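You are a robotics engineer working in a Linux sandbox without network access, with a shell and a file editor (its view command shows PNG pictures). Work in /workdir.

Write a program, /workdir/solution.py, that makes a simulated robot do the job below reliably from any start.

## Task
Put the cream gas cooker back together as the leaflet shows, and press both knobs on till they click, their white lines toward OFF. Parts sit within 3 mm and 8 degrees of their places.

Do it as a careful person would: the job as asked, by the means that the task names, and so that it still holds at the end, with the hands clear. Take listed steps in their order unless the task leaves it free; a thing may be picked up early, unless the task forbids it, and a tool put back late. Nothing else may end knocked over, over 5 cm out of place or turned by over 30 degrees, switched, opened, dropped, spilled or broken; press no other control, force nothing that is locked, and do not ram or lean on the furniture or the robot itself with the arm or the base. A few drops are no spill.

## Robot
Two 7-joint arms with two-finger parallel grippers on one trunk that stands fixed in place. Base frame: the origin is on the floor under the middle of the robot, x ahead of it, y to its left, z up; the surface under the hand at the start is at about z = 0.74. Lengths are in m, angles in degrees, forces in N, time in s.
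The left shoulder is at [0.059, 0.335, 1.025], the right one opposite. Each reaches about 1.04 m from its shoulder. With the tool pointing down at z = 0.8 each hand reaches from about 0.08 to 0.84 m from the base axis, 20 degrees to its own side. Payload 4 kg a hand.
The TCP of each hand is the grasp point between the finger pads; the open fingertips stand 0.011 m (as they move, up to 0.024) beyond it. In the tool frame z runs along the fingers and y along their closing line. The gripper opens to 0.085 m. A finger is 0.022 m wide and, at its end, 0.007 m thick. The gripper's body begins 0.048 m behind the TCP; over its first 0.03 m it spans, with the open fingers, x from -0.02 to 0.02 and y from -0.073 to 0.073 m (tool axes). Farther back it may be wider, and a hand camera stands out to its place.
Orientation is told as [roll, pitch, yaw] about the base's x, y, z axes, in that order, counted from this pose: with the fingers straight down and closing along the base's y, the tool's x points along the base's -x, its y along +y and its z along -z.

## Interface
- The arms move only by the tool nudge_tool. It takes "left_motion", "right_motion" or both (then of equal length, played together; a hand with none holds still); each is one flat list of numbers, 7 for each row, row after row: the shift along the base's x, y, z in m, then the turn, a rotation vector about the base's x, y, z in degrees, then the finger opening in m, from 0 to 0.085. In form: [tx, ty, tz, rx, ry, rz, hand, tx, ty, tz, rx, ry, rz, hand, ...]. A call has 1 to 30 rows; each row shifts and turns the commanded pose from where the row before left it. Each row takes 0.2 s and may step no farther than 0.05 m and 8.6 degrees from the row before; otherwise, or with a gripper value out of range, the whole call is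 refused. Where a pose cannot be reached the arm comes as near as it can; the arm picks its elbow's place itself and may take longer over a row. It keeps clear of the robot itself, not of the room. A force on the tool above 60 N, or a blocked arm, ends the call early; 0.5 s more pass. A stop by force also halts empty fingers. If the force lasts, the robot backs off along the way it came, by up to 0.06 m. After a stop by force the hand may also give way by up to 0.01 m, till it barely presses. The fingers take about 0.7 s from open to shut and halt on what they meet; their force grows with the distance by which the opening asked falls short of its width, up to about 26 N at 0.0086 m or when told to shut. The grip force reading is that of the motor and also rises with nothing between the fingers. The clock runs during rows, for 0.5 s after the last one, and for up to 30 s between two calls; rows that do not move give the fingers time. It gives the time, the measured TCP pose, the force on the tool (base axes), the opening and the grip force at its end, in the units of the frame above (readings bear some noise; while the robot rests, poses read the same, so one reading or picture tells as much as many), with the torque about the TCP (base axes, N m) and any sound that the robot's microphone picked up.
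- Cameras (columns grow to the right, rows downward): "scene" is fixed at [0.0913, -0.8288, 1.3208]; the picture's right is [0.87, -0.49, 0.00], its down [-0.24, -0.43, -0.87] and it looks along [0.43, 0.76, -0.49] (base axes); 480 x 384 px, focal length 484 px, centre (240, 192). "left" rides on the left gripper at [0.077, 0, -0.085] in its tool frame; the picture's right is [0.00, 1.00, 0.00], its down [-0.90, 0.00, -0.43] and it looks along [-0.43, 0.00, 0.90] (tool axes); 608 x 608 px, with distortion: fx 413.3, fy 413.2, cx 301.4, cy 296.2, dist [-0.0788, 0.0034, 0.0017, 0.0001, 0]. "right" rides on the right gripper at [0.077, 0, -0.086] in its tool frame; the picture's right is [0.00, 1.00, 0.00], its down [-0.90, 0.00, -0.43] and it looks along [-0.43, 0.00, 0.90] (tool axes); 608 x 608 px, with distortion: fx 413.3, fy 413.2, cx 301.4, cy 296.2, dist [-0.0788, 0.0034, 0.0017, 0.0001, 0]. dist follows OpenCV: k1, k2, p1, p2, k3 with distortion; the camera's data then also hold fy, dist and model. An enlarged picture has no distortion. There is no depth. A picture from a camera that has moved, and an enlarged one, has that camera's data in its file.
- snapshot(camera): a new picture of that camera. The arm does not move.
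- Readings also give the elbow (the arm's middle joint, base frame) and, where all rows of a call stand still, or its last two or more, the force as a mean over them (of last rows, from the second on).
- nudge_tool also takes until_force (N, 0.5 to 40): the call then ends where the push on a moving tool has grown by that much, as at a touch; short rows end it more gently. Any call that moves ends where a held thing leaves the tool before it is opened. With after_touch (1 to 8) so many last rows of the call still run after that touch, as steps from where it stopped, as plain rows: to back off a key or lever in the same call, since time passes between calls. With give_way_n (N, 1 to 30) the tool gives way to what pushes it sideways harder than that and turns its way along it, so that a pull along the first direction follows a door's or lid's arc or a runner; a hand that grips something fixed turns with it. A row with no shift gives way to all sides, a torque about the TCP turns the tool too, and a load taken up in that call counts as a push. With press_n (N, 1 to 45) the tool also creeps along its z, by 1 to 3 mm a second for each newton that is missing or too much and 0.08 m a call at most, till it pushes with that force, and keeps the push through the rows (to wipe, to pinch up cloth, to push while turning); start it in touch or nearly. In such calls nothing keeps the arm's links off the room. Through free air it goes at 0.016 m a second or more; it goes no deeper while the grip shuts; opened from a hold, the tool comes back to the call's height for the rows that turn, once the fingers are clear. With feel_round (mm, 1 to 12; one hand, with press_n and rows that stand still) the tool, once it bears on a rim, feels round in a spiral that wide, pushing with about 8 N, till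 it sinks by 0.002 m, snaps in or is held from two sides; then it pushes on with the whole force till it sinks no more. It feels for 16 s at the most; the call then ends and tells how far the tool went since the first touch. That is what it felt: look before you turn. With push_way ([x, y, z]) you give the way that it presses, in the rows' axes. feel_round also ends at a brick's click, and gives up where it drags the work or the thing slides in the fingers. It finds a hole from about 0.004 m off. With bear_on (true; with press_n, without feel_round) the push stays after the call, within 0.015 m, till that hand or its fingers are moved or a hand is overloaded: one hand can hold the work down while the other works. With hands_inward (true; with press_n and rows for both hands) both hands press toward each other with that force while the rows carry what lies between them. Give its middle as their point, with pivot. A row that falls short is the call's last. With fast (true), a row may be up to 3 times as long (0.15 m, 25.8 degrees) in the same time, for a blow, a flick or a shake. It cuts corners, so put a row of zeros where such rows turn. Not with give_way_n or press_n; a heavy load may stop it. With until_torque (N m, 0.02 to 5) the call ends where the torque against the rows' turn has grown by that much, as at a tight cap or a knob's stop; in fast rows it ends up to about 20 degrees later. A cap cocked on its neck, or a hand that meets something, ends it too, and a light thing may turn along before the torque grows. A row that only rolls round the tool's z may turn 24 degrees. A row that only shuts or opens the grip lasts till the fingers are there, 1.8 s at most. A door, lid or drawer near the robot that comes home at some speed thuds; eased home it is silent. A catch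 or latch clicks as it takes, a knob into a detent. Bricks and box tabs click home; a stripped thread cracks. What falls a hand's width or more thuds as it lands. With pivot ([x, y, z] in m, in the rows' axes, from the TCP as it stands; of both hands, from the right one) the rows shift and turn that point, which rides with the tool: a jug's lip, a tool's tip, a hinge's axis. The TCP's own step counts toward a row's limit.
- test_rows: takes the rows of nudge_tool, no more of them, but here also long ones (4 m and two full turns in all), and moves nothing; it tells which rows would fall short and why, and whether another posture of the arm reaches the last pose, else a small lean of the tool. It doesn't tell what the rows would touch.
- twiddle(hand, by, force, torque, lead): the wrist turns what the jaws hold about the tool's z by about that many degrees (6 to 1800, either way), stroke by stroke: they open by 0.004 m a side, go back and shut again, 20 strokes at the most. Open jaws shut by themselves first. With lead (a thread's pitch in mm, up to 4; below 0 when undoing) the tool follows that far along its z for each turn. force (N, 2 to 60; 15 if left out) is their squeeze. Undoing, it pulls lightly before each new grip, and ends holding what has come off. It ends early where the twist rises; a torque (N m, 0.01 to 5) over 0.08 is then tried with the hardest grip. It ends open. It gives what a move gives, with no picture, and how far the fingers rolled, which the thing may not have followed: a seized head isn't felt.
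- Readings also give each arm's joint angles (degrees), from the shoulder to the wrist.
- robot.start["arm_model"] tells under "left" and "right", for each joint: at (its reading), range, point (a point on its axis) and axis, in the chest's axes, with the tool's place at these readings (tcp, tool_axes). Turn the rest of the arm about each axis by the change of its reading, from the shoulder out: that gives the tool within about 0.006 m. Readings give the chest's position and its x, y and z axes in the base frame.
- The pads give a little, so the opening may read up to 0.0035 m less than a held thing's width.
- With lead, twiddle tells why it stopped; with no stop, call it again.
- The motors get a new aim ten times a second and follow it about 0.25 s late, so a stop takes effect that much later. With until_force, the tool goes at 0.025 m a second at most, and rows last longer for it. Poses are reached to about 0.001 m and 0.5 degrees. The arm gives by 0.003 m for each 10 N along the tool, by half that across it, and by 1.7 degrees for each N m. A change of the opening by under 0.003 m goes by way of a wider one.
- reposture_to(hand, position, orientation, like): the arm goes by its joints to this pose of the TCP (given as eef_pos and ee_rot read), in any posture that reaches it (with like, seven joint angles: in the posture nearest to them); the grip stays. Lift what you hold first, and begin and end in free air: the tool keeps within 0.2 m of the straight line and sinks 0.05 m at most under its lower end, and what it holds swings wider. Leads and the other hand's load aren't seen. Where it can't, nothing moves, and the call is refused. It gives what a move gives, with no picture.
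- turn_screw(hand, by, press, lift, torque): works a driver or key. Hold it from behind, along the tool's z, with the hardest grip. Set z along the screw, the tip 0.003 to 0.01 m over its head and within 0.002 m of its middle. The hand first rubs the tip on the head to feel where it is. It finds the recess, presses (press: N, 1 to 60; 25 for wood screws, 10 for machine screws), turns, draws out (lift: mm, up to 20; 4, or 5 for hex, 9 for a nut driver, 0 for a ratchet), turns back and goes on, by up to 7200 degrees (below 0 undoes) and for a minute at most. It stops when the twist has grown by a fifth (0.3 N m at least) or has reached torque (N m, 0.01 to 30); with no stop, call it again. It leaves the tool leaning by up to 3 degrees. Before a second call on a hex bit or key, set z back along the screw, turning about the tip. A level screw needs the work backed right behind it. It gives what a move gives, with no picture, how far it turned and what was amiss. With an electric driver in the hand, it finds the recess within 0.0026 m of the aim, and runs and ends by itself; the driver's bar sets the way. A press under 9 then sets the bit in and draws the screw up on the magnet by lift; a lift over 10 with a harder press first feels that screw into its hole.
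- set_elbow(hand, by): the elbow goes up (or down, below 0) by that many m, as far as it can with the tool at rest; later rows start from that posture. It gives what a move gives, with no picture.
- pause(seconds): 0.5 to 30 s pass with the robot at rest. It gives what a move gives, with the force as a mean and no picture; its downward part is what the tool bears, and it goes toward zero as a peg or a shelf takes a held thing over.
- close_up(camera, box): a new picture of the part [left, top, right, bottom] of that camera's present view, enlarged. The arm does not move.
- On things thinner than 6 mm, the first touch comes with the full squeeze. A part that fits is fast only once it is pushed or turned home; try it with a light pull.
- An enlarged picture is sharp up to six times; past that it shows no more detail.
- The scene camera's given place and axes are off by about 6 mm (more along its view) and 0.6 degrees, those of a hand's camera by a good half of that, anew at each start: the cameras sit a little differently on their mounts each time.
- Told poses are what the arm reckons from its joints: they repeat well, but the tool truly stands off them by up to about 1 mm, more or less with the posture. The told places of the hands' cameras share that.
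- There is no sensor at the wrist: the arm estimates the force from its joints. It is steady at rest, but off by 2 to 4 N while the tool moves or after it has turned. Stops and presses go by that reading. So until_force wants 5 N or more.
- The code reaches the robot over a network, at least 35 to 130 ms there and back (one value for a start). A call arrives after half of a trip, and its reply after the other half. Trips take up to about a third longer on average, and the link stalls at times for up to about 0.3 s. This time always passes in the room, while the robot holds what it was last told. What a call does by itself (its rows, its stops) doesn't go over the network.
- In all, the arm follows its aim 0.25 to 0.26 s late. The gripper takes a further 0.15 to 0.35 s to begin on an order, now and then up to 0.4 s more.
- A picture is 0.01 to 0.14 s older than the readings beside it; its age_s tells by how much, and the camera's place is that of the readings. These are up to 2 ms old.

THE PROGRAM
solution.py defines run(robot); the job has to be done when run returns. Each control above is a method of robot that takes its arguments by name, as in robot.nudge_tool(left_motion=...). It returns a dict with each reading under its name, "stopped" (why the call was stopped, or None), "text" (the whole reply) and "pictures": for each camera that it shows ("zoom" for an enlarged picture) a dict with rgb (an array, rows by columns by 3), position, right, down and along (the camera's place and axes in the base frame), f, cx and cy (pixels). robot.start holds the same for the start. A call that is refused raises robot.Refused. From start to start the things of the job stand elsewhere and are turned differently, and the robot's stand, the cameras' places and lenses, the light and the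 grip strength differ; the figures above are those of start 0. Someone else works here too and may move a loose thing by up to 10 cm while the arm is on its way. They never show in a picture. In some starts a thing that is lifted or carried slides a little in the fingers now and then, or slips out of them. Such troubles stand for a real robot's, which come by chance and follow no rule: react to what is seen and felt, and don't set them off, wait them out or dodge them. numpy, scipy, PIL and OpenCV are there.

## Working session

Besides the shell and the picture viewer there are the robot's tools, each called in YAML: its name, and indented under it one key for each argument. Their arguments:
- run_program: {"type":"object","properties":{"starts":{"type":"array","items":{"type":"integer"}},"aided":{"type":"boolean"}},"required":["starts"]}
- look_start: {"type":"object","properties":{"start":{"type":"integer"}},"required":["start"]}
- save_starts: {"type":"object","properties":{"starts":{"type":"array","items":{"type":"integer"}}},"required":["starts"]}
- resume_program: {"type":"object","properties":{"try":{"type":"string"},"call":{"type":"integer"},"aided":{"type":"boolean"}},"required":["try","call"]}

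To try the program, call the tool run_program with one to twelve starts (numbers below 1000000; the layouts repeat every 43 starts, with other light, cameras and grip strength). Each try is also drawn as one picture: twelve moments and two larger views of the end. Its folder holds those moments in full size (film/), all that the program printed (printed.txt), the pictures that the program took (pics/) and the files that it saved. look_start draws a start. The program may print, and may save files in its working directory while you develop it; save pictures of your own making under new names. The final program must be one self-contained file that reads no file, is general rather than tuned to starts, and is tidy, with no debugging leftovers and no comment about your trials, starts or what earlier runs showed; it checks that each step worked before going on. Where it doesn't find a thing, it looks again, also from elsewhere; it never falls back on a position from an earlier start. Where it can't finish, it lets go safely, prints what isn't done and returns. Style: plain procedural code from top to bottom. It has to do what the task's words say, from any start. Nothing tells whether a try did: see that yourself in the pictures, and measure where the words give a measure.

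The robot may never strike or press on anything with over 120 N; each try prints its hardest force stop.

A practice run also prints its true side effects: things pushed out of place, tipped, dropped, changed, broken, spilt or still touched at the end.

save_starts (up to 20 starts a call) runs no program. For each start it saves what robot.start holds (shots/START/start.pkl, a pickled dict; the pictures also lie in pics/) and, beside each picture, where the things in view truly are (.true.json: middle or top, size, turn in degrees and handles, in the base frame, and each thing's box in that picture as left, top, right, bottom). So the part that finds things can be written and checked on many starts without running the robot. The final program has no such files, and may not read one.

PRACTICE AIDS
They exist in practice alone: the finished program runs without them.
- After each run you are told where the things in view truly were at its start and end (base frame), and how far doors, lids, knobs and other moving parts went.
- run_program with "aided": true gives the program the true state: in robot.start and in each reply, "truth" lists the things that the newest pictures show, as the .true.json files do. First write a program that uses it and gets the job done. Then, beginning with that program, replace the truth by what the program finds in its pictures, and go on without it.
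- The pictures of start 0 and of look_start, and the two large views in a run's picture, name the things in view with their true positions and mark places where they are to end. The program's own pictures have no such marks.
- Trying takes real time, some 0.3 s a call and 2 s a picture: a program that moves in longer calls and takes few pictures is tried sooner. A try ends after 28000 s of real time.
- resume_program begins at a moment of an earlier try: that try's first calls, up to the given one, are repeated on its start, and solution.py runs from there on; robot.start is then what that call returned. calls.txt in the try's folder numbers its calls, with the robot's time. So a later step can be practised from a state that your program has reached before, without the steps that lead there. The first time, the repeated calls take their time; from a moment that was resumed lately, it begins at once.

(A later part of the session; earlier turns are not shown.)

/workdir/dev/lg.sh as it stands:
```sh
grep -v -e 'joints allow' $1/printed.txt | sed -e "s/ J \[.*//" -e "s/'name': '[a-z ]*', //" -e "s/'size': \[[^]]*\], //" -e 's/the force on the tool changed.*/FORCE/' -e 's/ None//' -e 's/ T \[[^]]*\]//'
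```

View /workdir/dev/t.png

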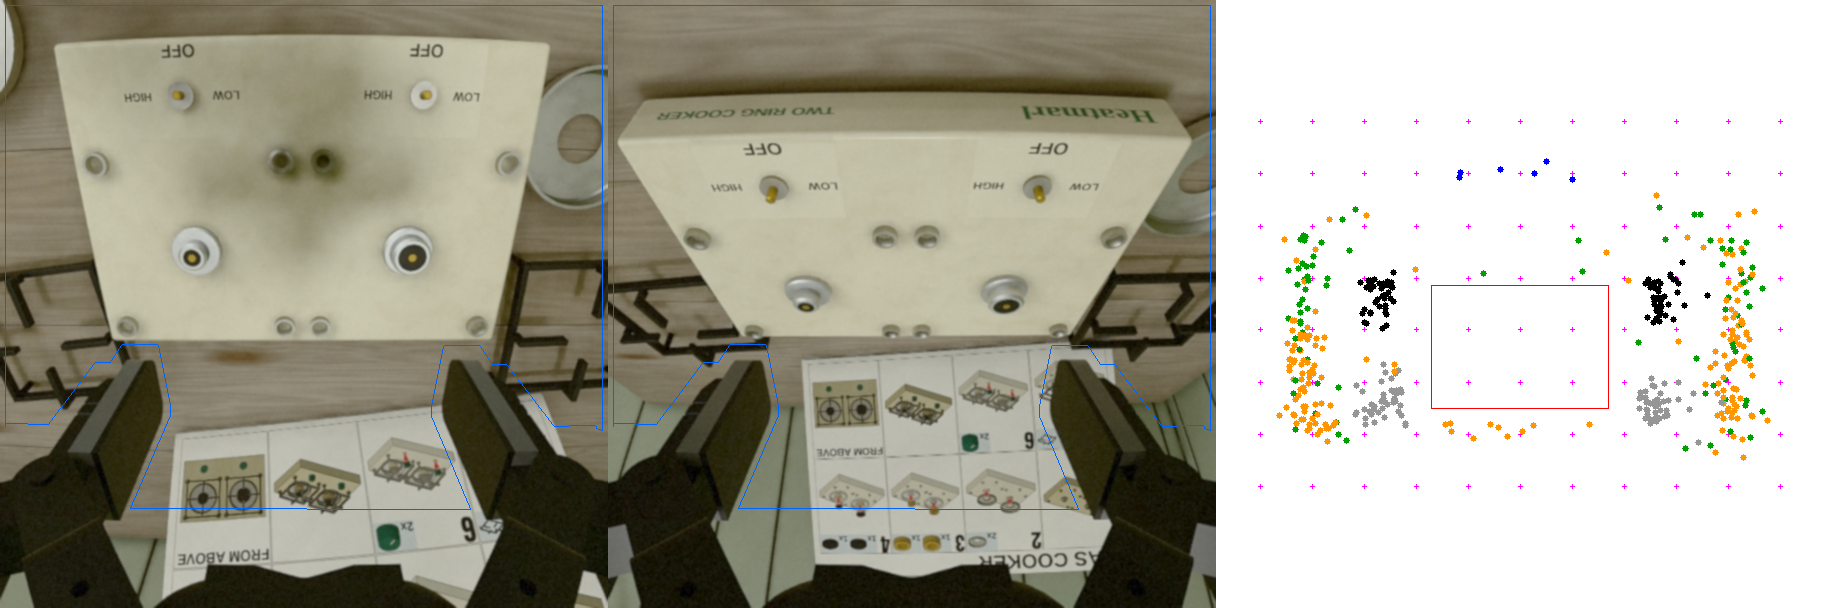

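```bash
cd /workdir; sh dev/lg.sh runs/008_start0 | sed -n '/knob/,$p' | head -60 | cut -c1-200; grep -h -o "| .*" runs/*/printed.txt | sed 's/[-0-9.]\+/N/g' | sort | uniq -c | sort -rn | head -20 | cut -c1-260
```

```text
===== left knob
   TRUE {'centre': [0.598, 0.419, 0.751], 'yaw': -87.0, 'tilt': 0, 'foot_top_z': [0.74, 0.762]}
 t 204.0 [0.599, 0.4202, 0.9197] [-0.1, -0.4, -176.7] F [-0.4, -0.3, 0.3] w 0.0852 0.1
      err [ 1.   1.2 -0.3]
   TRUE {'centre': [0.598, 0.419, 0.751], 'yaw': -87.0, 'tilt': 0, 'foot_top_z': [0.74, 0.762]}
 t 205.3 [0.599, 0.4198, 0.807] [-0.2, -0.2, -176.8] F [0.0, -0.8, 0.2] w 0.0499 0.1
      err [1.  0.8 0. ]
 t 207.6 [0.5983, 0.4197, 0.7667] [-0.2, -0.2, -176.8] F [0.3, 0.1, 0.8] w 0.0499 0.0
      err [ 0.3  0.7 -0.3]
 t 209.2 [0.5983, 0.4197, 0.7669] [-0.2, -0.2, -176.8] F [0.1, 0.1, 0.6] w 0.0319 25.4
   TRUE {'centre': [0.598, 0.42, 0.751], 'yaw': -87.0, 'tilt': 0, 'foot_top_z': [0.74, 0.762]}
 t 210.7 [0.5977, 0.4201, 0.8765] [-0.2, -0.2, -176.8] F [1.2, 1.4, -1.6] w 0.0319 25.1
      err [-0.3  1.1 -0.5]
   TRUE {'centre': [0.598, 0.42, 0.861], 'yaw': -87.0, 'tilt': 0, 'foot_top_z': [0.849, 0.872]}
 t 213.1 [0.4267, 0.0841, 0.8963] [-0.4, -0.1, -179.7] F [1.1, 2.2, -2.0] w 0.0319 26.1
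      err [-0.3  0.6 -0.7]
 t 213.9 [0.4267, 0.0838, 0.8659] [-0.3, -0.2, -179.7] F [0.7, 1.6, -1.1] w 0.0319 25.7
      err [-0.3  0.3 -1.1]
   TRUE {'centre': [0.426, 0.084, 0.85], 'yaw': -90.0, 'tilt': 0, 'foot_top_z': [0.839, 0.861]}
 t 215.7 [0.4271, 0.0843, 0.841] [-0.3, -0.2, -179.7] F [-0.4, -1.1, 1.7] w 0.0319 25.6
      err [ 0.1  0.8 -1. ]
 t 218.7 [0.4273, 0.0828, 0.8249] [-0.2, -0.2, -179.7] F [-1.2, -2.0, -0.6] w 0.0319 25.9 stopped in row 12 (left hand): FORCE
      | heard: snap
      | stopped in row 12 (left hand): FORCE
      err [ 0.3 -0.7  5.9]
   TRUE {'centre': [0.427, 0.083, 0.809], 'yaw': -90.0, 'tilt': 0, 'foot_top_z': [0.798, 0.82]}
 t 220.4 [0.4272, 0.0828, 0.8249] [-0.1, 0.0, -179.7] F [-2.6, -0.4, 10.6] w 0.0319 25.4
   TRUE {'centre': [0.427, 0.083, 0.809], 'yaw': -90.0, 'tilt': 0, 'foot_top_z': [0.798, 0.82]}
 t 222.0 [0.4282, 0.0831, 0.8198] [0.0, 0.1, -179.7] F [-3.7, 0.1, 17.0] w 0.0319 25.3
   TRUE {'centre': [0.427, 0.083, 0.809], 'yaw': -90.0, 'tilt': 0, 'foot_top_z': [0.798, 0.82]}
 t 223.7 [0.4286, 0.0829, 0.8184] [0.0, 0.1, -179.7] F [-6.0, 2.0, 31.4] w 0.0319 25.6
   TRUE {'centre': [0.427, 0.083, 0.809], 'yaw': -90.0, 'tilt': 0, 'foot_top_z': [0.798, 0.82]}
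 t 225.8 [0.4286, 0.083, 0.8185] [-0.1, 0.1, -179.7] F [0.5, 0.6, -0.6] w 0.0497 0.0
      | heard: pop
 t 226.9 [0.4254, 0.0853, 0.9343] [-0.1, 0.1, 179.8] F [0.5, -1.2, -1.8] w 0.0497 0.1
      err [ -1.6   1.8 -15.7]
   TRUE {'centre': [0.427, 0.083, 0.809], 'yaw': -90.0, 'tilt': 0, 'foot_top_z': [0.798, 0.82]}
 t 231.4 [0.399, 0.3818, 0.9836] [0.0, -0.1, 29.8] F [1.3, 1.3, -1.9] w 0.0852 0.1
      err [ -1.    1.8 -16.4]
===== right knob
   TRUE {'centre': [0.445, -0.396, 0.751], 'yaw': -85.0, 'tilt': 0, 'foot_top_z': [0.74, 0.762]}
 t 235.8 [0.4455, -0.3947, 0.9205] [0.4, -0.4, -175.0] F [-1.0, 0.3, 0.5] w 0.0852 0.0
      err [0.5 1.3 0.5]
   TRUE {'centre': [0.445, -0.396, 0.751], 'yaw': -85.0, 'tilt': 0, 'foot_top_z': [0.74, 0.762]}
 t 237.6 [0.4448, -0.3947, 0.8072] [0.5, -0.4, -174.9] F [-1.4, -0.7, 1.0] w 0.0504 0.1
      err [-0.2  1.3  0.2]
 t 239.8 [0.4448, -0.3945, 0.7668] [0.5, -0.5, -174.9] F [0.6, -0.5, 0.5] w 0.0504 0.1
      err [-0.2  1.5 -0.2]
 t 241.4 [0.4449, -0.3945, 0.767] [0.5, -0.5, -174.9] F [0.4, -0.7, 0.8] w 0.0319 25.9
   TRUE {'centre': [0.444, -0.395, 0.751], 'yaw': -85.0, 'tilt': 0, 'foot_top_z': [0.74, 0.762]}
 t 242.9 [0.4449, -0.394, 0.8773] [0.4, -0.5, -174.9] F [-0.3, 0.2, -0.1] w 0.0319 25.9
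      err [-0.1  2.   0.3]
   TRUE {'centre': [0.444, -0.395, 0.861], 'yaw': -85.0, 'tilt': 0, 'foot_top_z': [0.85, 0.872]}
 t 245.7 [0.4273, -0.0819, 0.8968] [0.3, -0.3, -180.0] F [1.2, -0.4, -0.2] w 0.0319 26.0
      err [ 0.3  0.6 -0.2]
 t 247.3 [0.4268, -0.0806, 0.8673] [0.3, -0.3, -179.9] F [-0.5, 1.6, -0.4] w 0.0319 25.2
      err [-0.2  1.9  0.3]
   TRUE {'centre': [0.426, -0.081, 0.851], 'yaw': -90.0, 'tilt': 0, 'foot_top_z': [0.84, 0.862]}
 t 249.1 [0.4271, -0.0806, 0.8422] [0.3, -0.3, -179.9] F [-0.3, -0.1, 0.2] w 0.0319 25.5
      err [0.1 1.9 0.2]
    204 | right joints allow a turn about the tool's z of: [N, N]
    115 | left joints allow a turn about the tool's z of: [N, N]
      6 | stopped in row N (left hand): the force on the tool changed by as much as was asked; the commanded pose now lies on the row's line, as far along as the tool got
      5 | stopped in row N (right hand): the force on the tool changed by as much as was asked; the commanded pose now lies on the row's line, as far along as the tool got
      4 | heard: snap
      3 | heard: pop
      2 | right hand out of reach, approached as far as the arm can: row N (row N: joint N at its end (N is at the shoulder); short by N m and N degrees)
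```

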